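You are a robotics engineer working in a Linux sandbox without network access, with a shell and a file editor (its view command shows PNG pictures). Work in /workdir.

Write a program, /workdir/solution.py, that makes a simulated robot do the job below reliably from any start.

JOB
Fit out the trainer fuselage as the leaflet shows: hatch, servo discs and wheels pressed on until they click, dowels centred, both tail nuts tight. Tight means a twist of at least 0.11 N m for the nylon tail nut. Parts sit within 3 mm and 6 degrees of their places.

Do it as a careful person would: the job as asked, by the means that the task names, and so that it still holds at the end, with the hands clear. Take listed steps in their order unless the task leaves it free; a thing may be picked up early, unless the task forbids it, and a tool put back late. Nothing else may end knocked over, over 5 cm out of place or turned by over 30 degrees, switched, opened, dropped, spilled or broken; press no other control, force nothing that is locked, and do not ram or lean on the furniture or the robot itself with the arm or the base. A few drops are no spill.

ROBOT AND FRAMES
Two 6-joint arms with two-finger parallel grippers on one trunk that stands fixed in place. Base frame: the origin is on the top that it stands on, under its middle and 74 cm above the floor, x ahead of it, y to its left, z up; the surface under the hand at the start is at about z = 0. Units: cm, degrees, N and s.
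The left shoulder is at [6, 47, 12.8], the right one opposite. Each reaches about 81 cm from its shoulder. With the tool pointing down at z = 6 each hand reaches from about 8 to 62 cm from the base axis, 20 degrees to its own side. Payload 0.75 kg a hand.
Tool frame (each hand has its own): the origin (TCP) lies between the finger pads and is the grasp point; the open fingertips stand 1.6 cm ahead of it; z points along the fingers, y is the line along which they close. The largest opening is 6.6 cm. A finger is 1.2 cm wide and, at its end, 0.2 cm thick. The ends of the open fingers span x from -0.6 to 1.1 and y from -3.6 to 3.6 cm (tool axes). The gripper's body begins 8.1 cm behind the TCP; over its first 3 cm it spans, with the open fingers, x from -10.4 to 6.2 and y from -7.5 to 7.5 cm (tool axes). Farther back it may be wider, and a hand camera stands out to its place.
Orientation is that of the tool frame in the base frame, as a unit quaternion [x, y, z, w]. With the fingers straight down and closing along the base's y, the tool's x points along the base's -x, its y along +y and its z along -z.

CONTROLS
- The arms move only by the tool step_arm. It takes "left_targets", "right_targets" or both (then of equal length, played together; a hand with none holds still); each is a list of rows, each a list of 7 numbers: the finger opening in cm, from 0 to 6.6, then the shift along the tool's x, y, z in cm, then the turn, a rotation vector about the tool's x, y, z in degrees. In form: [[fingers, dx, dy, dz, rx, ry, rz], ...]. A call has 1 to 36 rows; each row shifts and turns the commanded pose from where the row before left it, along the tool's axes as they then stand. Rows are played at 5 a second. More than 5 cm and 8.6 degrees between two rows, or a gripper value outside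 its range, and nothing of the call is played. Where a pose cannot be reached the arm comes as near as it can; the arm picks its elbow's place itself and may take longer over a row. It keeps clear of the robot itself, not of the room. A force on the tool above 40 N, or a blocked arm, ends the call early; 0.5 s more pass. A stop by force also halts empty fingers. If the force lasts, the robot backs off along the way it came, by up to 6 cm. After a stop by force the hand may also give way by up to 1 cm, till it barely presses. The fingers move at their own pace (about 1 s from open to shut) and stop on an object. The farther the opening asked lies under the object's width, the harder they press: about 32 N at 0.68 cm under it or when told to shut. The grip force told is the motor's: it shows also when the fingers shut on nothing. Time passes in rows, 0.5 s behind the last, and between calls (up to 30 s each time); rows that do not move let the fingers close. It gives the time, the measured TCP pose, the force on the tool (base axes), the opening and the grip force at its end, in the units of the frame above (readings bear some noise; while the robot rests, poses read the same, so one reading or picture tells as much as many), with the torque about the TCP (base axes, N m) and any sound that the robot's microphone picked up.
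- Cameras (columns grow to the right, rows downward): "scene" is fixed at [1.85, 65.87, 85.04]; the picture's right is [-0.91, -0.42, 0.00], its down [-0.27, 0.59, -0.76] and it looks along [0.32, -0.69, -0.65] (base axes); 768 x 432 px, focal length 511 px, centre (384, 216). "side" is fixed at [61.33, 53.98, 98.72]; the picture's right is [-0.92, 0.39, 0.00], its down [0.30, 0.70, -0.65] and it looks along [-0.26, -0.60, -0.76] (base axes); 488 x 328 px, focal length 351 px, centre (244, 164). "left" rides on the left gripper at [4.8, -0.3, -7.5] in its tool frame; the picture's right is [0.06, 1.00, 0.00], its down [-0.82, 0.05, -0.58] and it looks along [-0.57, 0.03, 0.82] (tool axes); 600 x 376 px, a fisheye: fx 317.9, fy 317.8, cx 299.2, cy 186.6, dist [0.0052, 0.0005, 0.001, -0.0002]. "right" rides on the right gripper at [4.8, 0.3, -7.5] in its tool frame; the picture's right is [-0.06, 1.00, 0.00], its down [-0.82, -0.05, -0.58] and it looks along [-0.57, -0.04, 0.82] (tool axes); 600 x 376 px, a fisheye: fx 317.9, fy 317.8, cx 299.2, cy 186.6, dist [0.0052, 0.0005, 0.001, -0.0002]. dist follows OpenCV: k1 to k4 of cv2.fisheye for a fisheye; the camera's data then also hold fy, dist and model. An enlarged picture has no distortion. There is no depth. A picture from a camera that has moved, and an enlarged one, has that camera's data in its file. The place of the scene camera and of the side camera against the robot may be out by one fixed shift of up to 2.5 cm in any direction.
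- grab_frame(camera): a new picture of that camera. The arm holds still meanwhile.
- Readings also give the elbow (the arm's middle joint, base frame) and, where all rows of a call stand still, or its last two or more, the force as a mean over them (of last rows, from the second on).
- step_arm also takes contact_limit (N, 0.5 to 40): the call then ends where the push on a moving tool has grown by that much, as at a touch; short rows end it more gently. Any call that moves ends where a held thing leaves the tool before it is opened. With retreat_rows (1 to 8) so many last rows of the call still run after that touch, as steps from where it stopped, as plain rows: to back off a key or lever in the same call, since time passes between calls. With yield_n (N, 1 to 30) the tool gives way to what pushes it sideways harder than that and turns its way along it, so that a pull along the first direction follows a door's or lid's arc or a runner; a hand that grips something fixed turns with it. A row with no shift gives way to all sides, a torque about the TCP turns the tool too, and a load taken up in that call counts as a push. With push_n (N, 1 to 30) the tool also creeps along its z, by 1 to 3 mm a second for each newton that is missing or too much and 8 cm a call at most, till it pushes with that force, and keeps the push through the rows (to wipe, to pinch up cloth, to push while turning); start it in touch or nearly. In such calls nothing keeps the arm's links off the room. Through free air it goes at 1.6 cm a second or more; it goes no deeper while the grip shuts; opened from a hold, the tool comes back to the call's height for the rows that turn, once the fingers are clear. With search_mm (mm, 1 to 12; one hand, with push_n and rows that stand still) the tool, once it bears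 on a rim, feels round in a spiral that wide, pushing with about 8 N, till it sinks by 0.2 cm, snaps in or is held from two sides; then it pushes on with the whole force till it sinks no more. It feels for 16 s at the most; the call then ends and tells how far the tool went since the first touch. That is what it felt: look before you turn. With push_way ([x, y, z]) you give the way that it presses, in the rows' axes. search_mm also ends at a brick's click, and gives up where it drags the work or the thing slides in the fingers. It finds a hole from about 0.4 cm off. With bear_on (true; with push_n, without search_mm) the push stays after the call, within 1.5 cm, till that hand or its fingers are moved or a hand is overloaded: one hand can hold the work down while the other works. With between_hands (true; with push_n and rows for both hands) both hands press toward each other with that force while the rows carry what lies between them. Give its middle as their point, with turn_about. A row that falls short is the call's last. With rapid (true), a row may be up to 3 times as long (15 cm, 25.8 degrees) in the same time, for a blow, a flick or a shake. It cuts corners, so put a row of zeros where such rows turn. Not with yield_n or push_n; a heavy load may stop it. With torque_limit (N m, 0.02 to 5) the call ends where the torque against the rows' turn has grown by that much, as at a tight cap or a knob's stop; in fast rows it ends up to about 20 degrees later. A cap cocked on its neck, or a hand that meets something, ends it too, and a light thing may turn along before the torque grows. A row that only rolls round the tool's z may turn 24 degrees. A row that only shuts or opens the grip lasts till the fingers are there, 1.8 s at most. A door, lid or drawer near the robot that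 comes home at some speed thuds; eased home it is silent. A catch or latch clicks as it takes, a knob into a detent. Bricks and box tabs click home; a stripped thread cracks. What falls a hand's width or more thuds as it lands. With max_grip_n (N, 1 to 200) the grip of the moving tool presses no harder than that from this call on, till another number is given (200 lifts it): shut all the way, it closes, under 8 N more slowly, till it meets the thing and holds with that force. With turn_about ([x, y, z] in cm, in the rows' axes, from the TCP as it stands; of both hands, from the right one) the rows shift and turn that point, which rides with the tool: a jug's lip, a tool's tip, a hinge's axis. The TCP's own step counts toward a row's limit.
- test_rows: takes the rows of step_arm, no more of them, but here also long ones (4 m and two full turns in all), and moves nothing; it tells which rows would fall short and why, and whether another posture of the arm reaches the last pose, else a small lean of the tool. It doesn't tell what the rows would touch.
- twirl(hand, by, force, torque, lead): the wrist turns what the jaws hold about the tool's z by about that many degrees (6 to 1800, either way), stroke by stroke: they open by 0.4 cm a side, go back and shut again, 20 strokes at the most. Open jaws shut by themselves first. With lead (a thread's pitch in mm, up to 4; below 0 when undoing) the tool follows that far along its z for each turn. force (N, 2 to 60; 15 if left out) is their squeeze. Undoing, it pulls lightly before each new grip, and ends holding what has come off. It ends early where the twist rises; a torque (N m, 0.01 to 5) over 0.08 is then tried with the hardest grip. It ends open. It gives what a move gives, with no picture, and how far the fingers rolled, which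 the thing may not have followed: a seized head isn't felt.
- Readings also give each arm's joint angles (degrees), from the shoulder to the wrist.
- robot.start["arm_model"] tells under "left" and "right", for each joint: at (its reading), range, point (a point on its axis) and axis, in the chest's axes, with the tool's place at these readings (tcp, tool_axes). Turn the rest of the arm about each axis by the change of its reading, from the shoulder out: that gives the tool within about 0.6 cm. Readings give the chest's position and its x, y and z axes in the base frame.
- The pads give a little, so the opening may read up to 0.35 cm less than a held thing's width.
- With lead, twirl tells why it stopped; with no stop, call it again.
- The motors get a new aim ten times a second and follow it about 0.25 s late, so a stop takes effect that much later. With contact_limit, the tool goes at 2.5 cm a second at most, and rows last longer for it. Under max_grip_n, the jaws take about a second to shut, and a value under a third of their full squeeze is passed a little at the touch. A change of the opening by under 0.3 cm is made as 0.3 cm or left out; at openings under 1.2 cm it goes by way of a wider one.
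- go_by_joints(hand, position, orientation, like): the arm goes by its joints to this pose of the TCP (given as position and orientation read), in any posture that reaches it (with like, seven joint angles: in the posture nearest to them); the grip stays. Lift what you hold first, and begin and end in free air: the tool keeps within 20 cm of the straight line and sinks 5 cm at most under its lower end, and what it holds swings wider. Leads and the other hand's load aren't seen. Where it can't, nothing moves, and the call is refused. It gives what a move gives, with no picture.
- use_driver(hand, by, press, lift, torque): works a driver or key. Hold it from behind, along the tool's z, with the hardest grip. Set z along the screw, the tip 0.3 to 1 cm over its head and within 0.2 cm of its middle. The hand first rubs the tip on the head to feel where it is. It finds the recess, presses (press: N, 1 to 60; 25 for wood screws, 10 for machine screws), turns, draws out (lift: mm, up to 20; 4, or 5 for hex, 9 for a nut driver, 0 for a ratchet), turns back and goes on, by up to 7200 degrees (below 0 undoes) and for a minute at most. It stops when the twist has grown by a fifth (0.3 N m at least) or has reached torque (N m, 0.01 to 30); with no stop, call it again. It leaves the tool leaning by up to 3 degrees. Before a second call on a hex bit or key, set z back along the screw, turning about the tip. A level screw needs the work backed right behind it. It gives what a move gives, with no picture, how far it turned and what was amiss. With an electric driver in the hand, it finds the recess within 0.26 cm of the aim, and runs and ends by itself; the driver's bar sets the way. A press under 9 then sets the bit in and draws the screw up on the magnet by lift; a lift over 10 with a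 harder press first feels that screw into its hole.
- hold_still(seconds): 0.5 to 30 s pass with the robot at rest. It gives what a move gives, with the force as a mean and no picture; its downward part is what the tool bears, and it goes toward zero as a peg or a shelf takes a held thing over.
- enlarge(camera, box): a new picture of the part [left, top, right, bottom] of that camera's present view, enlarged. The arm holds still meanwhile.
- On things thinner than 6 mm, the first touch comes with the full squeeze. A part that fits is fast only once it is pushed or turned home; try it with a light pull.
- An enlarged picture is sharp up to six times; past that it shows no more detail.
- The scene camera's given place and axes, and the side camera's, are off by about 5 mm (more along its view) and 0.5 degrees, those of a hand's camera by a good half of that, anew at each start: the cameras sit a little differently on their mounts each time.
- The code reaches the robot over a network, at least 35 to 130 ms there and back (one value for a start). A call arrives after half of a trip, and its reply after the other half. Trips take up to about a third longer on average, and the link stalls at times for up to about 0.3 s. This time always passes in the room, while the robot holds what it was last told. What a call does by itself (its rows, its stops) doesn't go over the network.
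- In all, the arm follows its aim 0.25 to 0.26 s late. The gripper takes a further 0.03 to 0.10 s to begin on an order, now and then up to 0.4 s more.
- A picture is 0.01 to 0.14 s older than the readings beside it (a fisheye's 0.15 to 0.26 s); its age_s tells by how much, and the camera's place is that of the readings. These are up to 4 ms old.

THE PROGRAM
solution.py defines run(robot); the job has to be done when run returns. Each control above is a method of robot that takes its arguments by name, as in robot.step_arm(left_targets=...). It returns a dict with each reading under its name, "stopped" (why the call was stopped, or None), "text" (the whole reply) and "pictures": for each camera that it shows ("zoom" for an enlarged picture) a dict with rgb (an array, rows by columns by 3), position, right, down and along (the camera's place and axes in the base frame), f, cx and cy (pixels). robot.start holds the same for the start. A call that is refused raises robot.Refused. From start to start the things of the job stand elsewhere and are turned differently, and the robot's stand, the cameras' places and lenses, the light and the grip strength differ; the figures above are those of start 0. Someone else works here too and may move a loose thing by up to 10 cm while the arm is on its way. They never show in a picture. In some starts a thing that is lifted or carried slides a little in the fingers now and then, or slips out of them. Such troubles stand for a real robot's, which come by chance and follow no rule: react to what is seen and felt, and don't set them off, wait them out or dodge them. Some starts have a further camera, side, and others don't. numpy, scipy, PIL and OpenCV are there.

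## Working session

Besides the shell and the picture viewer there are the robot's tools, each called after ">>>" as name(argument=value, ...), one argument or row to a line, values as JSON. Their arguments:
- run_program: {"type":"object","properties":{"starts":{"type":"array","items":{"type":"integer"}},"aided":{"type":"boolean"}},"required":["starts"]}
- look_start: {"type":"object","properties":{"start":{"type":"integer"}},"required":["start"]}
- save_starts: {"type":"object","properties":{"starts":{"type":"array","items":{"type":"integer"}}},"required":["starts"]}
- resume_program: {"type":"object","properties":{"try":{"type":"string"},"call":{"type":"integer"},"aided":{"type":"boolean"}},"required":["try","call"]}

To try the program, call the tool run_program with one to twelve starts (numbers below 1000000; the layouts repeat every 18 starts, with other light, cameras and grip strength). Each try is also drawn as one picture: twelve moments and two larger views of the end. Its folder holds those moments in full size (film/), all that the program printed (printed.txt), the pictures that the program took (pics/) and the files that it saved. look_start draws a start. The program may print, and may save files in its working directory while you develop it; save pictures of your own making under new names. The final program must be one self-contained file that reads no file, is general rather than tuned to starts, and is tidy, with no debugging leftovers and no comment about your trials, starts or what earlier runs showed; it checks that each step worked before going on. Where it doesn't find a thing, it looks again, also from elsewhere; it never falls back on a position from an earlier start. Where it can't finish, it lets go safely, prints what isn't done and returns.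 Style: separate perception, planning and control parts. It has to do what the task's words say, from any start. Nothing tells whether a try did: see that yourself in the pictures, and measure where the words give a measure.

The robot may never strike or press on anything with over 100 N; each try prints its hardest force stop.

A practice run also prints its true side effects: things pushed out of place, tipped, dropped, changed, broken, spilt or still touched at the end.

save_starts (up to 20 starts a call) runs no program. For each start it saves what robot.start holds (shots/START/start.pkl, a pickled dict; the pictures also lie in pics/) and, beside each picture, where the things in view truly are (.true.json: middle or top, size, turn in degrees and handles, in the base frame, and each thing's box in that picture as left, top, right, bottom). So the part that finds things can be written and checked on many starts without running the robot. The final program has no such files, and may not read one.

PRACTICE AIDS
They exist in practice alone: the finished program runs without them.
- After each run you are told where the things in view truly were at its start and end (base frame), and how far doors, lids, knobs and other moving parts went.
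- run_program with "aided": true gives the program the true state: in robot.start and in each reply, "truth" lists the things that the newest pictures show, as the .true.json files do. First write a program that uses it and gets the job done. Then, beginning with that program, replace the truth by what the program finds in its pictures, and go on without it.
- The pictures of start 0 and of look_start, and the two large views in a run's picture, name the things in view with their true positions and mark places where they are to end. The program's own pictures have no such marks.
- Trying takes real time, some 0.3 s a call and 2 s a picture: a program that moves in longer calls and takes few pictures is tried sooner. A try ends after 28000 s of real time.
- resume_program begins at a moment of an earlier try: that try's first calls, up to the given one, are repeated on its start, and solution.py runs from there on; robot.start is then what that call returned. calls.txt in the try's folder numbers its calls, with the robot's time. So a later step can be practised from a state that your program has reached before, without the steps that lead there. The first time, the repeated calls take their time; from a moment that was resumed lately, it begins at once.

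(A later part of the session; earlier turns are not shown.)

```bash
cd /workdir && cat src/52_grips.py src/54_plan.py
```

```text
# ======================================================================================================
# PLANNING: how parts are held and where they go
# ======================================================================================================
MAX_OPENING, NUT_OPENING = 6.6, 2.7


class Grip:
    """A pose of the tool in a part's frame. The fingertips go `depth` past the point; they close along the part's y
    turned by `yaw`, and the tool is tilted about that line. `cost` tells how much less sure the hold is."""

    def __init__(self, point, yaw, tilt, width, depth=0.0, cost=0.0, aside=0.3):
        self.tool = pose(point) @ spin("z", yaw) @ spin("y", 180 - tilt) @ shift(-aside, 0, depth - 1.6)
        self.width, self.cost = width, cost + (tilt / 45) ** 2
        self.open, self.loose = min(MAX_OPENING, width + 1.6), min(MAX_OPENING, max(width + 0.7, 1.3))


def upright_grips(point, yaw, width, steepest=45, cost=0.0):
    """Grips from above, either way round, with the lowest corner of the fingertips at the point's height."""
    return [Grip(point + 0.5 * abs(np.sin(np.radians(tilt))) * UP, yaw + turn, tilt, width, cost=cost)
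            for turn in (0, 180) for tilt in np.arange(-steepest, steepest + 1, 7.5)]


def tailplane_grips():
    """Across the chord, near either tip."""
    return [Grip((x, side * y, 0.3), yaw, tilt, width, depth, cost + 0.75 - depth)
            for x, y, width, cost in ((-0.62, 9.5, 5.95, 0), (-0.75, 11, 5.7, 0.5)) for side in (1, -1) for yaw in (90, 270)
            for tilt in (-30, -15, 0, 15, 30) for depth in (0.75, 0.15)]


def fin_grips():
    """By its faces, low or high; or, with less of a hold, by its edges near the top or by an end of its foot."""
    return (upright_grips((-0.5, 0, 4.0), 0, 0.52, 60) + upright_grips((-1.8, 0, 7.5), 0, 0.52, 60, 0.5)
            + upright_grips((-1.9, 0, 8.4), 90, 4.9, 52.5, 5)
            + [Grip((0, side * 3.3, 0.3), 90 + turn, side * way * tilt, 4.0, 0, 6)
               for side in (1, -1) for turn, way in ((0, -1), (180, 1)) for tilt in (22.5, 30, 37.5, 45, 52.5)])


def nut_grip(tilt):
    """The lowest corner of the fingertips stays just above the nut's foot, and passes it the more the tool leans."""
    sine, cosine = np.sin(np.radians(tilt)), np.cos(np.radians(tilt))
    return Grip((0.5 * sine * abs(sine), 0, 0.75), 0, tilt, 1.8, (0.52 - 0.5 * abs(sine)) / cosine)


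GRIPS = {
    TANK: upright_grips((0, 0, 2.4), 0, 4.0),
    HATCH: upright_grips((0, 0, 1.15), 0, 1.6) + upright_grips((0, 0, 1.15), 90, 3.4, 37.5, 0.3),
    PACK: upright_grips((0, 0, 1.9), 90, 3.0),
    RECEIVER: upright_grips((0, 0, 1.0), 90, 2.8),
    SERVO: upright_grips((0, 0, 2.75), 90, 2.0),
    DISC: upright_grips((0, 0, 0.15), 0, 2.4, 30),
    DOWEL: [Grip((0, 5.2, 0), 270, tilt, 0.6, 0.5) for tilt in range(0, 61, 10)],
    TAILPLANE: tailplane_grips(),
    FIN: fin_grips(),
    NUT: [nut_grip(tilt) for tilt in range(-60, 61, 5)],
    WHEEL: [Grip((0, 0, 0), 90, tilt, 2 * WHEEL_RADIUS, 0.8, aside=0.5) for tilt in (-24, -16, *range(-10, 11, 2), 16, 24)],
}


DRAG_GRIPS = [Grip((0, 6, 0.6), yaw, tilt, 0) for yaw in range(0, 360, 20) for tilt in range(-30, 31, 10)]


def likenesses(kind):
    """The turns of a round part after which it is as it was."""
    if kind in (DOWEL, WHEEL):
        return np.array([spin("z", flip) @ spin("y", roll) for flip in (0, 180) for roll in range(-72, 73, 3 if kind is WHEEL else 72)])
    return np.array([spin("z", turn) for turn in range(0, 360, 360 if kind.period else 15)])


class Gate:
    """A narrow place that a part enters when it is `before` short of its seat. It finds its way in if its `points`
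    come within `capture` of their places; with a `pivot` it can only be swung about that."""

    def __init__(self, before, capture, points=((0, 0, 0),), pivot=None):
        self.before, self.capture, self.points, self.pivot = before, capture, np.array(points, float), pivot


class Seat:
    """A part's place. It goes in along `way` through its gates, is in the open from `clear` before it, and may have
    to be pressed till it clicks. Where there is no room for the hand, it is let go `short` of its place and shoved."""

    def __init__(self, name, kind, position, gates, clear, way=-UP, clicks=False, short=0.0):
        self.name, self.kind, self.pose, self.way = name, kind, pose(position), np.array(way, float)
        self.gates, self.depth, self.clear, self.clicks, self.short = gates, gates[0].before, clear, clicks, short

    @classmethod
    def spot(cls, kind, where):
        """A place to put a part down for a while."""
        seat = cls("spot", kind, (0, 0, 0), [Gate(0, 0.4)], 2.5)
        seat.pose = where
        return seat

    def before(self, distance):
        return pose(-distance * self.way)

    def shortfall(self, where):
        """How far a part at this pose has yet to go along the way, and how far it is off to the side."""
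        apart = apply(self.pose, self.kind.centre) - apply(where, self.kind.centre)
        return apart @ self.way, np.linalg.norm(np.cross(apart, self.way))

    def holds(self, where):
        """Whether a part at this pose is at least partly in."""
        short, aside = self.shortfall(where)
        return short < self.depth - 0.2 and aside < 0.35


def ends(x, y):
    return (x, y, 0), (-x, -y, 0)


SERVO_SEAT, DOWEL_TIP = TRAY - FLANGE, [(0, -DOWEL_HALF_LENGTH, 0)]
SEATS = [
    Seat("tank", TANK, (-6.85, 0, BAY_FLOOR), [Gate(0.7, 0.3, ends(4, 0))], 5.8),
    Seat("hatch", HATCH, (-6.25, 0, RIM - 0.48), [Gate(0.48, 0.15, ends(5, 0))], 2.5, clicks=True),
    Seat("battery pack", PACK, (POCKETS[0][0], 0, 9.6), [Gate(1.8, 0.2, ends(0, 2.5))], 4.3),
    Seat("receiver", RECEIVER, (POCKETS[1][0], 0, 10.6), [Gate(0.8, 0.13, ends(0, 2))], 3.3),
    *[Seat(f"servo {n}", SERVO, (POCKETS[n + 1][0], 0, SERVO_SEAT), [Gate(FLANGE, 0.13, ends(0, 2))], 5.0) for n in (1, 2, 3)],
    *[Seat(f"servo disc {n}", DISC, (POCKETS[n + 1][0], SHAFT_Y, SERVO_SEAT + 3.8), [Gate(0.4, 0.1)], 2.0, clicks=True)
      for n in (1, 2, 3)],
    *[Seat(f"{name} dowel", DOWEL, (x, 0, DOWEL_HEIGHT),
           [Gate(DOWEL_HALF_LENGTH + 4, 0.11, DOWEL_TIP), Gate(DOWEL_HALF_LENGTH - 3.6, 0.11, DOWEL_TIP, (0, 1.6, 0))], 11.5, (0, -1, 0))
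      for name, x in zip(("front", "rear"), DOWEL_HOLES)],
    Seat("tailplane", TAILPLANE, (STUD_X, 0, TAIL_SEAT), [Gate(STUD_TOP - TAIL_SEAT, 0.13, ends(0, STUD_Y))], 3.8),
    Seat("fin", FIN, (STUD_X, 0, TAIL_SEAT + 0.6), [Gate(STUD_TOP - TAIL_SEAT - 0.6, 0.13, ends(0, STUD_Y))], 3.2),
    *[Seat(f"{name} tail nut", NUT, (STUD_X, side * STUD_Y, TAIL_SEAT + 1), [Gate(STUD_TOP - TAIL_SEAT - 1, 0.11)], 2.8, short=0.35)
      for name, side in zip(SIDES, (1, -1))],
    *[Seat(f"{name} wheel", WHEEL, (AXLE_X, side * (COLLAR_Y + WHEEL_HALF_WIDTH), AXLE_Z),
           [Gate(AXLE_END - COLLAR_Y, 0.13, [(0, -side * WHEEL_HALF_WIDTH, 0)])], clear, (0, -side, 0), clicks=True, short=short)
      for name, side, clear, short in (("right", -1, 2.7, 1.2), ("left", 1, 3.8, 0))],
]


class Aims:
    """Small offsets at which a gate may truly lie; each try that fails makes those near it less likely."""

    def __init__(self, seat, gate, count=300):
        self.way, self.gate, entry = seat.way, gate, seat.before(gate.before) @ seat.pose
        self.points, across = apply(entry, gate.points), 1 - np.abs(seat.way)
        if gate.pivot is None:
            centre, spread = self.points.mean(0), np.r_[0.11 * across, np.radians(0.9) * seat.way * (len(self.points) > 1)]
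        else:
            centre, spread = apply(entry, gate.pivot), np.r_[0, 0, 0, np.radians(1.2) * across]
        twists = np.vstack([np.zeros(6), RANDOM.normal(size=(count, 6)) * spread])
        self.offsets = [pose(centre) @ twist_pose(twist) @ pose(-centre) for twist in twists]
        self.places, self.chances = np.array([apply(offset, self.points) for offset in self.offsets]), np.ones(count + 1)

    def reach(self, places):
        apart = np.linalg.norm(np.cross(self.places - places[..., None, :, :], self.way), axis=-1).max(-1)
        return 1 / (1 + (apart / self.gate.capture) ** 4)

    def best(self):
        return self.offsets[np.argmax(self.reach(self.places) @ self.chances) if self.chances.min() < 1 else 0]

    def rule_out(self, offset):
        self.chances *= 1 - 0.85 * self.reach(apply(offset, self.points))


# ======================================================================================================
# PLANNING: grasps, views and routes
# ======================================================================================================
PARKED = {"left": np.array([0, -28, 104, 0, 100, 0.0]), "right": np.array([15, -28, 104, 0, 100, 0.0])}
SKINS = {kind: skin(kind.solids, 0.4 + kind.radius / 15) for kind in KIT}


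class Trouble(Exception):
    """Something did not go as planned."""


class Plan:
    """A hand and a grip, with the poses that the part is deemed to have where it lies and where it goes."""

    def __init__(self, cost, side, grip, thing, lying, seat, seated):
        self.cost, self.side, self.grip = cost, side, grip
        self.thing, self.lying, self.seat, self.seated = thing, lying, seat, seated

    def pick(self, back=0.0):
        return self.lying @ self.grip.tool @ shift(z=-back)

    def put(self):
        return self.seated @ self.grip.tool


def approach_distance(kind, grip):
    """How far the tool has to draw back for its fingertips to be well clear of the part."""
    points = apply(inverse(grip.tool), SKINS[kind][:, :3])
    return 1.6 - points[np.abs(points[:, 0]) < 2, 2].min() + 2.5


class Planner:
    def __init__(self, calibration, scene):
        self.calibration, self.scene = calibration, scene

    def room(self, without=None, more=(), table=0.0):
        """Everything in the way, with the robot's mast and the feet of its arms; the table may be deemed lower."""
        robot = [rod(5.8, "z", (0, 0), (0, 9), "black", sides=12), rod(2.6, "z", (0, 0), (0, 110), "black", sides=8)]
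        robot += [rod(radius, "z", arm.shoulder[:2], (0, top), "black", sides=12)
                  for arm in self.calibration.arms.values() for radius, top in ((11, 2.5), (7.5, 15))]
        return Room(placed(BENCH[:1], shift(z=table)) + BENCH[1:] + FUSELAGE.solids + self.scene.solids(without) + list(more)
                    + placed(robot, inverse(self.calibration.fuselage)))

    def slack(self, side, tools):
        """Degrees left to the joints' limits; the elbow's nearness to the end wall counts as such a limit."""
        arm, joints = self.calibration.arms[side], self.calibration.joints(side, tools)
        way, raised = np.radians(joints[..., 0] - heading(self.calibration.fuselage)), np.radians(joints[..., 1])
        reach = np.minimum(*[(30 * np.sin(raised) + ahead * np.cos(raised)) * np.cos(way) for ahead in (0, 6)])
        room = apply(inverse(self.calibration.fuselage), arm.shoulder)[0] + reach - 2 * np.abs(np.sin(way)) - 4.2 - END_WALL
        return np.fmin(arm.slack(joints), 3 + 8 * (room - 0.3))

    def costs(self, room, stations, openings, least):
        """For each hand the cost of each row of tool poses, by their nearness to joint limits and to things."""
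        slack = {side: self.slack(side, stations).min(-1) for side in SIDES}
        gaps = np.full(len(stations), -1.0)
        for index in np.nonzero(np.maximum(*slack.values()) > 3)[0]:
            gaps[index] = 1.0
            for tool in stations[index]:
                if gaps[index] > least:
                    gaps[index] = room.hand_gap(tool, openings[index], gaps[index])
        tightness = np.where(gaps > least, 3 * (1 - gaps) ** 3, np.inf)
        return {side: tightness + np.where(s > 3, (np.maximum(28 - s, 0) / 11) ** 2, np.inf) for side, s in slack.items()}

    def grip_costs(self, kind, where, room, stations, opening, least):
        """For each hand and grip, the cost and the best of the poses that the part may be deemed to have."""
        poses, grips = where @ likenesses(kind), GRIPS[kind]
        tools = np.array([stations(like @ grip.tool, grip) for grip in grips for like in poses])
        costs = self.costs(room, tools, np.repeat([opening(grip) for grip in grips], len(poses)), least)
        steep = np.degrees(np.arccos(np.clip(-tools[:, 0, 2, 2], -1, 1))) / 90
        costs = {side: (cost + steep ** 2).reshape(len(grips), -1) for side, cost in costs.items()}
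        return {side: (cost.min(1), poses[cost.argmin(1)]) for side, cost in costs.items()}

    def pick_costs(self, thing):
        backs = {grip: approach_distance(thing.kind, grip) for grip in GRIPS[thing.kind]}
        stations = lambda tool, grip: [tool, tool @ shift(z=-1.5), tool @ shift(z=-backs[grip]), shift(z=3) @ tool]
        return self.grip_costs(thing.kind, thing.pose, self.room(thing, table=-0.8), stations, lambda grip: grip.open, 0.1)

    def seat_costs(self, seat):
        stations = lambda tool, grip: [*(seat.before(before) @ tool for before in (seat.short, seat.depth, seat.clear)),
                                       seat.before(seat.short) @ tool @ shift(z=-2.5)]
        return self.grip_costs(seat.kind, seat.pose, self.room(table=-0.8), stations, lambda grip: grip.loose, -0.12)

    @staticmethod
    def join(thing, picks, seat, seats):
        """The best way to take a thing to a seat with one grip."""
        plans = [Plan(picks[side][0][n] + seats[side][0][n] + grip.cost, side, grip, thing, picks[side][1][n], seat, seats[side][1][n])
                 for side in SIDES for n, grip in enumerate(GRIPS[thing.kind])]
        return min(plans, key=lambda plan: plan.cost)

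    def choose(self, things, seat):
        """The best plan for one of these things; it may take the thing to a spot on the table for a new grip first."""
        seats, picks = self.seat_costs(seat), {thing: self.pick_costs(thing) for thing in things}
        best = min((self.join(thing, picks[thing], seat, seats) for thing in things), key=lambda plan: plan.cost)
        if best.cost > 9 and not seat.kind.stand:
            thing = min(things, key=lambda t: min(cost.min() for cost, _ in picks[t].values()))
            best = self.relay(thing, seat, best.cost - 3) or best
        return best if np.isfinite(best.cost) else None

    def relay(self, thing, seat, least=np.inf):
        """A plan to move a thing to a spot from which it is easily taken to its seat."""
        picks, seats, best = self.pick_costs(thing), self.seat_costs(seat), None
        enough = 2.5 + sum(min(cost.min() for cost, _ in costs.values()) for costs in (picks, seats))
        for spot in self.free_spots(thing, 30):
            first = self.join(thing, picks, spot, self.seat_costs(spot))
            if first.cost < least:
                there = Thing(thing.kind, spot.pose)
                total = first.cost + self.join(there, self.pick_costs(there), seat, seats).cost
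                if total < least:
                    best, least = first, total
            if least < enough:
                break
        return best

    def covered(self, seat):
        """The loose things that will be hard to get at once a seat above them is filled."""
        roof = Room(placed(seat.kind.solids, shift(z=-seat.pose[2, 3]) @ seat.pose))
        return [thing for thing in self.scene.loose
                if thing.kind is not seat.kind and roof.gap(moved_balls(thing.pose, SKINS[thing.kind]), 6) < 6]

    def free_spots(self, thing, count):
        room, spots = self.room(thing, table=-9), []
        for number, (x, y, turn) in enumerate(RANDOM.uniform((-35, 11, -70), (10, 32, 70), (20 * count, 3))):
            spot, gap = Seat.spot(thing.kind, shift(x, y) @ spin("z", turn)), 3 if number < 10 * count else 1.5
            if len(spots) < count and room.gap(moved_balls(spot.pose, SKINS[thing.kind]), gap) >= gap:
                spots.append(spot)
        return spots

    def drag(self, thing):
        """The first and last poses of the right hand for drawing the tailplane's near end to midway between wall and tail."""
        amiss = END_WALL + 10.3 - apply(thing.pose, (0, 9.5, 0))[0]
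        move = np.array([np.clip(0.76 * amiss, -2.6, 2.6), 0, 0] if abs(amiss) > 0.8 else [0, 2.6, 0])
        tools = np.array([pose(-move / 2) @ thing.pose @ grip.tool for grip in DRAG_GRIPS])
        stations = np.array([[tool, pose(move) @ tool, shift(z=3) @ tool] for tool in tools])
        cost = self.costs(self.room(thing), stations, np.zeros(len(tools)), 0.2)["right"] + [grip.cost for grip in DRAG_GRIPS]
        if not np.isfinite(cost.min()):
            raise Trouble("it lies where no hand can get at it")
        return stations[cost.argmin(), :2]

    def swing(self, nut, seat):
        """The hand, its tool poses along the widest clockwise stroke that there is room for round a nut, and which of
        these is best to come in by."""
        room, best = self.room(nut), (0, None, None)
        for side, grip in itertools.product(SIDES, GRIPS[NUT]):
            tools = np.array([shift(z=0.1) @ seat.pose @ spin("z", -yaw) @ grip.tool for yaw in range(0, 360, 5)])
            free = [slack > 4 and room.hand_gap(tool, NUT_OPENING, 0.3) > 0.2 for tool, slack in zip(tools, self.slack(side, tools))]
            for first in np.nonzero(free)[0]:
                count = min(np.argmin(np.roll(free, -first)), 25)
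                if count - grip.cost > best[0]:
                    best = count - grip.cost, side, np.roll(tools, -first, 0)[:count]
        _, side, tools = best
        if best[0] < 4:
            raise Trouble("there is no room to turn it")
        ease = [min(slack / 20, room.hand_gap(tool, NUT_OPENING, 1)) for tool, slack in zip(tools, self.slack(side, tools @ shift(z=-2.5)))]
        return side, tools, np.argmax(ease)

    def view(self, point, distance, sides=SIDES):
        """A hand and a tool pose whose camera looks down on a point."""
        room, options = self.room(), []
        for side in sides:
            outward = point - apply(inverse(self.calibration.fuselage), self.calibration.arms[side].shoulder)
            for swing, tilt, share in itertools.product((0, -45, 45, -90, 90), range(-10, 51, 10), (1, 0.8)):
                turn = spin("z", np.degrees(np.arctan2(outward[1], outward[0])) + swing) @ spin("y", 180 - tilt)
                tool = pose(point) @ turn @ shift(-4.8, 0, 7.5 - share * distance)
                slack = self.slack(side, tool)
                if slack > 5:
                    options.append(((tilt / 30) ** 2 + abs(swing) / 90 + 4 * (1 - share) + 5 / slack, side, tool))
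        for _, side, tool in sorted(options, key=lambda option: option[0]):
            if self.gap(room, side, self.calibration.joints(side, tool), hand_balls(MAX_OPENING), 2.5) >= 2.5:
                return side, tool
        raise Trouble("no view of that place")

    def gap(self, room, side, joints, balls, most):
        links = self.calibration.links(side, joints)
        most = room.gap(moved_balls(links[-1], balls), most)
        return room.gap(arm_balls(links), room.gap(moved_balls(links[-1], BODY_BALLS), most))

    def freest(self, side, start, moves, balls, without=None):
        """The first of these straight moves that takes the hand no nearer to things, or else the best of them."""
        room, ranks = self.room(without), []
        now = min(self.gap(room, side, self.calibration.joints(side, start), balls, 1) - 0.1, 0.6)
        for goal in moves:
            path = self.calibration.joints(side, np.array([blend(start, goal, share) for share in (0.3, 0.6, 1)]))
            if self.calibration.arms[side].slack(path).min() > -4:
                ranks.append((min(self.gap(room, side, joints, balls, now) for joints in path), goal))
                if ranks[-1][0] >= now:
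                    return goal
        return max(ranks, key=lambda rank: rank[0], default=(0, start))[1]

    def lift(self, side, tool, balls, thing):
        return self.freest(side, tool, [shift(z=height) @ tool for height in (3.5, 2.5, 1.5)], balls, thing)

    def withdrawal(self, side, tool, balls, distance):
        moves = [move for share in (1, 0.6, 0.3) for move in (tool @ shift(z=-share * distance), shift(z=share * distance) @ tool)]
        return self.freest(side, tool, moves, balls)

    def route(self, side, start, goal, balls, without=None):
        """Joint readings from start to goal by a few corners; the margin to things grows from both ends."""
        room, arm = self.room(without), self.calibration.arms[side]
        ends = [(joints, self.gap(room, side, joints, balls, 3)) for joints in (start, goal)]

        def free(first, last, margin):
            count = int(arm.sweep(first, last) / 1.2) + 2
            for joints in np.linspace(first, last, count)[np.argsort(np.arange(count) * 0.618 % 1)]:
                wanted = min(margin, *(gap - 0.15 + 0.08 * margin * arm.sweep(joints, end) for end, gap in ends))
                if self.gap(room, side, joints, balls, wanted) < wanted - 1e-6:
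                    return False
            return True

        def branches(path, margin):
            end = path[-1]
            moves = [np.array([0, -lift, fold * lift, 0, (1 - fold) * lift * level, 0])
                     for lift in (5, 10, 17, 25, 35) for fold, level in ((0, 0), (0.5, 0), (0, 1))]
            moves += list(RANDOM.normal((0, -12, 0, 0, 0, 0), (9, 8, 12, 8, 12, 12), (70, 6)) * np.linspace(1, 0.2, 70)[:, None])
            found = (path + [end + move] for move in moves
                     if arm.slack(end + move) > min(3, arm.slack(end)) and free(end, end + move, margin))
            return list(itertools.islice(found, 12))

        trees = [[start]], [[goal]]
        for margin, afresh in ((2.5, True), (1.5, True), (0.8, True), (0.3, True), (0.3, False), (0.3, False)):
            if afresh and free(start, goal, margin):
                return [start, goal]
            trees = [tree[:1] + [longer for path in (tree[:1] if afresh else tree[-3:]) for longer in branches(path, margin)]
                     for tree in trees]
            pairs = sorted(itertools.product(*trees), key=lambda p: sum(map(arm.sweep, p[0] + p[1][::-1], p[0][1:] + p[1][::-1])))
            for first, last in pairs[::1 + len(pairs) // 300]:
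                if free(first[-1], last[-1], margin):
                    return first + last[::-1]
        raise Trouble("no free route")
```

```bash
cd /workdir && cat src/60_hand.py src/46_scene.py src/50_room.py src/44_calibration.py
```

```text
# ======================================================================================================
# CONTROL: one arm. Its soft joints sag, and trail their aims by an amount that depends on the way they last went.
# ======================================================================================================
def signs(values):
    return np.where(values > 0, 1, -1)


class Hand:
    SOFTNESS = np.array([0.68, 0.26, 0.24, 1.1, 0.45, 2.8])  # degrees for a newton metre

    def __init__(self, robot, calibration, side):
        self.robot, self.calibration, self.side, self.arm = robot, calibration, side, calibration.arms[side]
        self.ways, self.bias, self.fingers = np.zeros(6), np.zeros(6), MAX_OPENING
        self.load, self.hold, self.span, self.sounds = None, None, 0.0, ""
        self.read(robot.start)
        self.send(self.joints)

    def read(self, reply):
        self.reply, self.joints = reply, self.arm.solve(read_pose(reply, self.side))
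        self.opening = reply[self.side + "_gripper_width"]
        self.sounds += str(reply.get("heard") or "")
        if reply.get("stopped"):
            self.command = read_pose(reply, self.side)
        if self.load and self.opening < self.span - min(0.8, 0.6 * self.span):
            self.load.pose, self.load = self.tool @ self.hold, None
            raise Trouble("it slipped out of the fingers")
        if reply.get("stopped"):
            raise Trouble(reply["stopped"])

    @property
    def tool(self):
        return self.calibration.tool(self.side, self.joints)

    def balls(self, opening=None):
        fingers = hand_balls(self.opening if opening is None else opening)
        return np.vstack([fingers, moved_balls(self.hold, SKINS[self.load.kind])]) if self.load else fingers

    def lag(self, joints, ways):
        upper, fore, hand = np.sin(np.radians([joints[1] + self.arm.bend, joints[1] + joints[2], joints[1] + joints[2] + joints[4]]))
        sag = np.array([0, 0.8 * upper + 0.65 * fore + 0.15 * hand, 0.52 * fore + 0.35 * hand, 0, 0.2 * hand, 0])
        return sag + self.bias - ways * np.array([0.34, 0.17 + 0.47 * abs(sag[1]), 0.45, 0.15, 0.15, 0.2])

    def send(self, joints):
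        """Has the joints go straight to these readings, which is the most exact way to make a short move."""
        self.command = self.arm.tool(joints - self.lag(joints, self.ways))
        self.read(self.robot.go_by_joints(hand=self.side, position=self.command[:3, 3].tolist(), like=self.reply[self.side + "_joint angles"],
                                          orientation=Rotation.from_matrix(self.command[:3, :3]).as_quat().tolist()))

    def play(self, poses, **options):
        """Sends poses (as the robot reads them) in rows."""
        rows = []
        for goal in poses:
            start = self.command
            count = int(max(np.linalg.norm(goal[:3, 3] - start[:3, 3]) / 4.8, angle_between(start, goal) / 8.3)) + 1
            for n in range(1, count + 1):
                step, self.command = inverse(self.command) @ blend(start, goal, n / count), blend(start, goal, n / count)
                rows.append([float(v) for v in (self.fingers, *step[:3, 3], *np.degrees(turn_vector(step)))])
        for first in range(0, len(rows), 36):
            self.read(self.robot.step_arm(**{self.side + "_targets": rows[first:first + 36]}, **options))
            if "out of reach" in self.reply["text"]:
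                self.command = read_pose(self.reply, self.side)
                raise Trouble("out of reach")

    def follow(self, path, opening=None, **options):
        """Has the joints themselves follow a path of readings and come to rest; the fingers may be set first."""
        poses, self.fingers = ([], self.fingers) if opening is None else ([self.command], opening)
        for before, after in zip(path, path[1:]):
            self.ways = np.where(np.abs(after - before) > 0.02, signs(after - before), self.ways)
            poses.append(self.arm.tool(after - self.lag(after, self.ways)))
        self.play(poses + poses[-1:], **options)

    def travel(self, corners):
        """Goes by way of corners in joint space, slowly near both ends."""
        marks = np.r_[0, np.cumsum([self.arm.sweep(*pair) for pair in zip(corners, corners[1:])])]
        stops = [0.0]
        while stops[-1] < marks[-1]:
            stops.append(stops[-1] + min(3.6, 1.2 + 0.5 * stops[-1], 0.7 + 0.35 * (marks[-1] - stops[-1])))
        stops = np.array(stops) * marks[-1] / max(stops[-1], 1e-9)
        self.follow(np.array([np.interp(stops, marks, joint) for joint in np.transpose(corners)]).T)

    def line(self, start, goal, step):
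        count = int(max(np.linalg.norm(goal[:3, 3] - start[:3, 3]), angle_between(start, goal) / 4) / step) + 1
        path = self.calibration.joints(self.side, np.array([blend(start, goal, n / count) for n in range(count + 1)]))
        if np.isnan(path).any():
            raise Trouble("out of reach")
        return path

    def slide(self, goal, step=1.0):
        """Moves the tool in a straight line through free air."""
        self.follow(self.line(self.tool, goal, step))

    def stroke(self, start, goal, step=0.4, **options):
        """Goes on from where the tool has homed in, perhaps into touch."""
        self.follow(self.line(start, goal, step), **options)

    def miss(self, goal, point):
        return apply(self.tool, point) - apply(goal, point)

    def creep(self, goal, way, before, trust=0.5, run_up=1.6):
        """One step of an approach along `way` on which each joint keeps turning one way; `trust` is how much of the
        step's error is put down to the joints' lag. With none, the joints take up their places for the approach."""
        back = min(before, 0.25 + (before - 0.25) * (run_up - 0.25) / 1.35) if before > 0.25 else before
        onward, end, *backs = self.calibration.joints(self.side, np.array([pose(d * way) @ goal for d in (0.2, 0, -back, -back / 2)]))
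        near = next((joints for joints in backs if self.arm.slack(joints) > -4), end)
        ways, start = signs(onward - end), self.joints
        aim = near if before < 0.3 else end - ways * np.maximum(ways * (end - near), 0.4 * before)
        if np.isnan(aim + onward).any():
            raise Trouble("out of reach")
        self.ways = ways if trust or before < 0.3 else signs(aim - start)
        self.send(aim)
        if before > 0:
            told = (self.ways * (self.joints - start) > 0.08) | (self.ways * (aim - self.joints) > 0)
            self.bias = np.clip(self.bias + (trust or 0.7) * told * (self.joints - aim), -1.5, 1.5)

    def push(self, goal, point, forces):
        """Aims so far beyond a pose that the tool, held there at one of its points, pushes with these forces in turn."""
        joints, turn = self.calibration.joints(self.side, goal), self.calibration.fuselage[:3, :3]
        forces, at = np.asarray(forces) @ turn.T, apply(self.arm.tool(joints), point)
        torques = np.c_[forces, np.cross(at, forces)] @ np.degrees(self.arm.twists(joints)) / 100
        self.play([self.arm.tool(joints - self.lag(joints, self.ways) + self.SOFTNESS * torque) for torque in torques])

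    def wiggle(self, goal, point, way, force):
        """Pushes along `way` while nudging the tool round and round, so that friction does not keep it from giving way."""
        first = unit(np.cross(way, [1, 0, 0]))
        turns, sizes = np.radians(np.arange(11) * 72), np.array([0, 2, 4, 4, 4, 4, 4, 3, 1.5, 0, 0])
        nudges = sizes[:, None] * (np.outer(np.cos(turns), first) + np.outer(np.sin(turns), np.cross(way, first)))
        self.ways = np.zeros(6)
        self.push(goal, point, np.outer(np.minimum(1, 0.4 + 0.2 * np.arange(11)), force * way) + nudges)

    def set_fingers(self, opening, **options):
        self.fingers = float(np.clip(opening, 0, MAX_OPENING))
        self.play([self.command], **options)

    def picture(self, box):
        reply = self.robot.enlarge(camera=self.side, box=box)
        self.sounds += str(reply.get("heard") or "")
        return reply["pictures"]["zoom"]

    def clicked(self):
        return "snap" in self.sounds or "click" in self.sounds


# ======================================================================================================
# PERCEPTION: the things on the bench, and what one picture tells about them
# ======================================================================================================
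KIT = {TANK: 1, HATCH: 1, PACK: 1, RECEIVER: 1, SERVO: 3, DISC: 3, DOWEL: 2, TAILPLANE: 1, FIN: 1, NUT: 2, WHEEL: 2}
BENCH = [solid.prepare() for solid in bench_shape()]
OVERHEAD = [solid for solid in FUSELAGE.solids if solid.points[:, 2].min() > 2.5]


class Thing:
    def __init__(self, kind, where, merit=1.0):
        self.kind, self.pose, self.merit = kind, where, merit

    @property
    def centre(self):
        return apply(self.pose, self.kind.centre)

    def solids(self):
        return placed(self.kind.solids, self.pose)

    def leeway(self, centimetres, degrees):
        """The covariance of its pose if it may have shifted and turned that much on the table."""
        return doubt([centimetres, centimetres, 0.03], [0.3, 0.3, degrees if self.kind.period else 0.1], pose(self.centre))

    def footprint(self):
        return cv2.convexHull(apply(self.pose, self.kind.points)[:, :2].astype(np.float32))

    def overlaps(self, other):
        if np.linalg.norm(self.centre - other.centre) > self.kind.radius + other.kind.radius:
            return False
        first, second = self.footprint(), other.footprint()
        return cv2.intersectConvexConvex(first, second)[0] > 0.15 * min(cv2.contourArea(first), cv2.contourArea(second))


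class Scene:
    def __init__(self):
        self.loose, self.fitted, self.stands = [], [], []

    def solids(self, without=None):
        return self.stands + [solid for thing in self.loose + self.fitted if thing is not without for solid in thing.solids()]

    def missing(self, kind):
        return KIT[kind] - sum(thing.kind is kind for thing in self.loose + self.fitted)

    def adopt(self, candidates):
        """Takes the likeliest of these for the things that are missing; each place is explained only once."""
        adopted = []
        for thing in sorted(candidates, key=lambda c: -c.merit * c.kind.radius ** 0.15):
            if self.missing(thing.kind) and not any(thing.overlaps(other) for other in self.loose):
                self.loose.append(thing)
                adopted.append(thing)
        return adopted


class Sight:
    """A picture from a hand's camera."""

    def __init__(self, calibration, side, data, opening):
        self.calibration, self.side, self.picture, self.opening = calibration, side, Picture(data), opening
        self.joints = calibration.arms[side].solve(self.picture.camera @ inverse(calibration.drawn_mounts[side]))
        calibration.arrive(side, self.joints)
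        self.carried = []

    @property
    def camera(self):
        return self.calibration.tool(self.side, self.joints) @ self.calibration.mount(self.side)

    def hand(self):
        """The fingers and their load, in the camera's frame."""
        return placed(finger_shape(self.opening) + self.carried, inverse(self.calibration.mount(self.side)))

    def colouring(self, hiding=()):
        return Colouring(self.picture, self.camera, self.hand() + placed(hiding, inverse(self.camera)))

    def shows(self, thing):
        """Whether a thing lies in the picture, hidden neither by the hand nor by the fuselage."""
        points = apply(inverse(self.camera) @ thing.pose, thing.kind.points[::1 + len(thing.kind.points) // 30])
        depth = cast(self.hand() + placed(FUSELAGE.solids, inverse(self.camera)), points)[0]
        return np.mean(self.picture.contains(self.picture.project(points), 5) & (depth > 0.99)) > 0.9

    def teach(self, effect, solids, guess, noise, others, least):
        prior = self.calibration.spread(effect) + noise
        found = fit([self.picture], solids, guess, prior, others)
        good = found.quality > least and found.count > 60 and found.surprise < 6.5
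        if good:
            self.calibration.learn(effect, guess, prior, found)
        return good

    def fix_on_fingers(self):
        guess = inverse(self.calibration.mount(self.side))
        return self.teach(self.calibration.finger_effect(self.side), finger_shape(self.opening), guess, doubt(0.03, 0.1), [], 0.5)

    def fix_on_fuselage(self, others=(), least=0.55):
        effect, guess = self.calibration.scene_effect(self.side, self.joints), inverse(self.camera)
        return self.teach(effect, FUSELAGE.solids, guess, doubt(0.02, 0.06), self.hand() + placed(others, guess), least)

    def measure(self, thing, covariance, others=()):
        """Fits a thing that is not held; `covariance` is that of its pose, in the fuselage's frame."""
        view = inverse(self.camera)
        prior = carried(covariance, view) + self.calibration.spread(self.calibration.scene_effect(self.side, self.joints))
        found = fit([self.picture], thing.kind.solids, view @ thing.pose, prior,
                    self.hand() + placed(FUSELAGE.solids + list(others), view), 300)
        found.pose, found.covariance = self.camera @ found.pose, carried(found.covariance, self.camera)
        return found

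    def measure_held(self, kind, hold, covariance, others=()):
        """Fits a held thing; its pose `hold` and the covariance are in the tool's frame."""
        mount = self.calibration.mount(self.side)
        found = fit([self.picture], kind.solids, inverse(mount) @ hold, carried(covariance, inverse(mount)),
                    self.hand() + placed(FUSELAGE.solids + list(others), inverse(self.camera)))
        found.pose, found.covariance = mount @ found.pose, carried(found.covariance, mount)
        return found

    def candidates(self, kinds):
        """What may be things of these kinds on the table."""
        colouring, found = self.colouring(OVERHEAD), []
        for kind in kinds:
            for rest in kind.rests:
                tried = []
                for score, where in notice(kind, rest, colouring):
                    thing, turn = Thing(kind, where), heading(where @ inverse(rest))
                    if any(np.linalg.norm(thing.centre - at) < 0.8 and abs(wrap(turn - way, kind.period or 1)) < 30 for at, way in tried):
                        continue
                    tried.append((thing.centre, turn))
                    seen = self.measure(thing, thing.leeway(0.3, 6))
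                    if seen.quality > 0.5 and score * seen.quality > 0.3:
                        found.append(Thing(kind, seen.pose, score * seen.quality))
        return found


# ======================================================================================================
# PLANNING: room to move
# ======================================================================================================
def skin(solids, spacing, margin=0.0):
    """Balls (x, y, z, radius) spread over the surface of solids."""
    points = []
    for solid in solids:
        for corners in solid.points[ConvexHull(solid.points).simplices]:
            n = int(1.5 * np.linalg.norm(corners - np.roll(corners, 1, 0), axis=1).max() / spacing) + 1
            points.append(np.array([(i, j, n - i - j) for i in range(n + 1) for j in range(n + 1 - i)]) @ corners / n)
    points = np.vstack(points)
    points = points[np.argsort(-np.linalg.norm(points - points.mean(0), axis=1))]
    points = points[np.unique(np.floor(points / spacing), axis=0, return_index=True)[1]]
    return np.c_[points, np.full(len(points), margin)]


def moved_balls(matrix, balls):
    return np.c_[apply(matrix, balls[:, :3]), balls[:, 3]]


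FINGER_BALLS = np.vstack([skin(finger_shape(0)[:1], 0.55), skin(finger_shape(0)[1:2], 1.2)])
FINGER_BALLS[:, 3] = 0.03 * (1.6 - FINGER_BALLS[:, 2])
BODY_BALLS = skin(gripper_shape(), 1.5, 0.4)


def hand_balls(opening):
    finger = FINGER_BALLS + [0, opening / 2, 0, 0]
    return np.vstack([finger, finger * [1, -1, 1, 1]])


def arm_balls(links):
    """The upper arm and the forearm, from the frames of the joints."""
    shoulder, elbow, wrist = links[[1, 2, 4], :3, 3]
    knuckle = shoulder + links[1, :3, 2] * (links[1, :3, 2] @ (elbow - shoulder))
    housing = [point + side * links[1, :3, 1] for point in (knuckle, elbow) for side in (2, -2)]
    return np.c_[np.vstack([np.linspace(shoulder, knuckle, 7)[3:], housing, np.linspace(elbow, wrist, 8)]), np.full(16, 4.2)]


class Room:
    """Solids to keep clear of."""

    def __init__(self, solids):
        self.solids = [solid.prepare() for solid in solids]
        self.low = np.array([solid.points.min(0) for solid in self.solids])
        self.high = np.array([solid.points.max(0) for solid in self.solids])

    def gap(self, balls, most):
        """The least distance between balls and solids, as far as it is less than `most`."""
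        points, radii = balls[:, :3], balls[:, 3]
        low, high = (points - radii[:, None]).min(0), (points + radii[:, None]).max(0)
        apart = np.linalg.norm(np.maximum(np.maximum(self.low - high, low - self.high), 0), axis=1)
        for index in np.argsort(apart):
            if apart[index] >= max(most, 1e-6):
                break
            beyond = np.maximum(self.low[index] - points, points - self.high[index])
            boxed = np.maximum(beyond, 0)
            boxed = np.sqrt(np.einsum("ij,ij->i", boxed, boxed))
            near = np.nonzero(boxed - radii < max(most, 1e-6))[0]
            if len(near):
                planes = self.solids[index].planes
                distance = (points[near] @ planes[:, :3].T + planes[:, 3]).max(1)
                most = min(most, (np.where(boxed[near] > 0, np.maximum(distance, boxed[near]), distance) - radii[near]).min())
        return most

    def hand_gap(self, tool, opening, most):
        return self.gap(moved_balls(tool, BODY_BALLS), self.gap(moved_balls(tool, hand_balls(opening)), most))


# ======================================================================================================
# PERCEPTION: where the hands truly are. From here on, poses are in the fuselage's frame.
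# ======================================================================================================
SIDES = ("left", "right")


def read_pose(readings, side):
    return pose(readings[side + "_position"], Rotation.from_quat(readings[side + "_orientation"]).as_matrix())


def twist_spread(centimetres, degrees):
    return np.r_[[centimetres] * 3, [np.radians(degrees)] * 3]


class Calibration:
    """A Kalman filter over the fuselage's x, y and heading and, for each arm, its joint offsets, its camera's mount,
    its footing, and a remainder that holds only near the posture in which it was seen."""
    OFFSETS, MOUNT, FOOTING, REMAINDER = np.arange(24).reshape(4, 6)
    ARM_SPREAD = np.r_[0.8, 0.4, 0.4, 2.5, 2.5, 2.5, twist_spread(0.3, 0.3), twist_spread(0.1, 0.12), twist_spread(0.06, 0.13)]

    def __init__(self, start):
        self.arms = {side: Kinematics(start, side) for side in SIDES}
        self.drawn_mounts = {side: inverse(read_pose(start, side)) @ Picture(start["pictures"][side]).camera for side in SIDES}
        self.first = {"left": 3, "right": 27}
        self.postures = {side: np.zeros(6) for side in SIDES}
        self.state = np.r_[42.0, 12.0, 90.0, np.zeros(48)]
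        self.covariance = np.diag(np.r_[1.5, 1.5, 2, self.ARM_SPREAD, self.ARM_SPREAD] ** 2)

    @property
    def fuselage(self):
        """Its pose in the robot's base frame."""
        return shift(*self.state[:2]) @ spin("z", self.state[2])

    def move_fuselage(self, change):
        found = self.fuselage @ change
        self.state[:3] = *found[:2, 3], heading(found)

    def value(self, side, part):
        return self.state[self.first[side] + part]

    def mount(self, side):
        return twist_pose(self.value(side, self.MOUNT)) @ self.drawn_mounts[side]

    def base(self, side):
        shoulder = pose(self.arms[side].shoulder)
        return inverse(self.fuselage) @ shoulder @ twist_pose(self.value(side, self.FOOTING)) @ inverse(shoulder)

    def links(self, side, joints):
        """The true frames of the joints and, last, of the tool, at these joint readings."""
        frames = self.base(side) @ np.array(self.arms[side].frames(joints + self.value(side, self.OFFSETS)))
        frames[-1] = frames[-1] @ twist_pose(self.value(side, self.REMAINDER))
        return frames

    def tool(self, side, joints):
        return self.links(side, joints)[-1]

    def joints(self, side, tools):
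        """The joint readings at which the tool truly has these poses."""
        bare = inverse(self.base(side)) @ tools @ inverse(twist_pose(self.value(side, self.REMAINDER)))
        return self.arms[side].solve(bare) - self.value(side, self.OFFSETS)

    def arrive(self, side, joints):
        """Lets the remainder fade with the way that the arm has gone."""
        kept = np.exp(-np.linalg.norm(joints - self.postures[side]) / 60)
        slots, self.postures[side] = self.first[side] + self.REMAINDER, joints
        self.state[slots] *= kept
        self.covariance[slots] *= kept
        self.covariance[:, slots] *= kept
        self.covariance[slots, slots] += (1 - kept ** 2) * self.ARM_SPREAD[self.REMAINDER] ** 2

    def scene_effect(self, side, joints):
        """How a change of the state moves the fuselage and the table in the camera's frame."""
        arm, tool = self.arms[side], self.fuselage @ self.tool(side, joints)
        effect = np.zeros((6, len(self.state)))
        effect[:, :3] = adjoint(pose(self.fuselage[:3, 3]))[:, [0, 1, 5]] * [1, 1, np.radians(1)]
        effect[:, self.first[side]:][:, :24] = -np.c_[
            arm.twists(joints + self.value(side, self.OFFSETS)), adjoint(tool), adjoint(pose(arm.shoulder)), adjoint(tool)]
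        return adjoint(inverse(tool @ self.mount(side))) @ effect

    def finger_effect(self, side):
        effect = np.zeros((6, len(self.state)))
        effect[:, self.first[side] + self.MOUNT] = -adjoint(inverse(self.mount(side)))
        return effect

    def spread(self, effect):
        return effect @ self.covariance @ effect.T

    def learn(self, effect, guess, prior, found):
        """Takes in a fit that began from this guess and covariance."""
        gain = self.covariance @ effect.T @ np.linalg.inv(prior)
        self.state = self.state + gain @ pose_twist(found.pose @ inverse(guess))
        self.covariance = self.covariance + gain @ (found.covariance - prior) @ gain.T
        self.covariance += np.diag(np.r_[0, 0, 0, 0.01 * self.ARM_SPREAD, 0.01 * self.ARM_SPREAD] ** 2)
```

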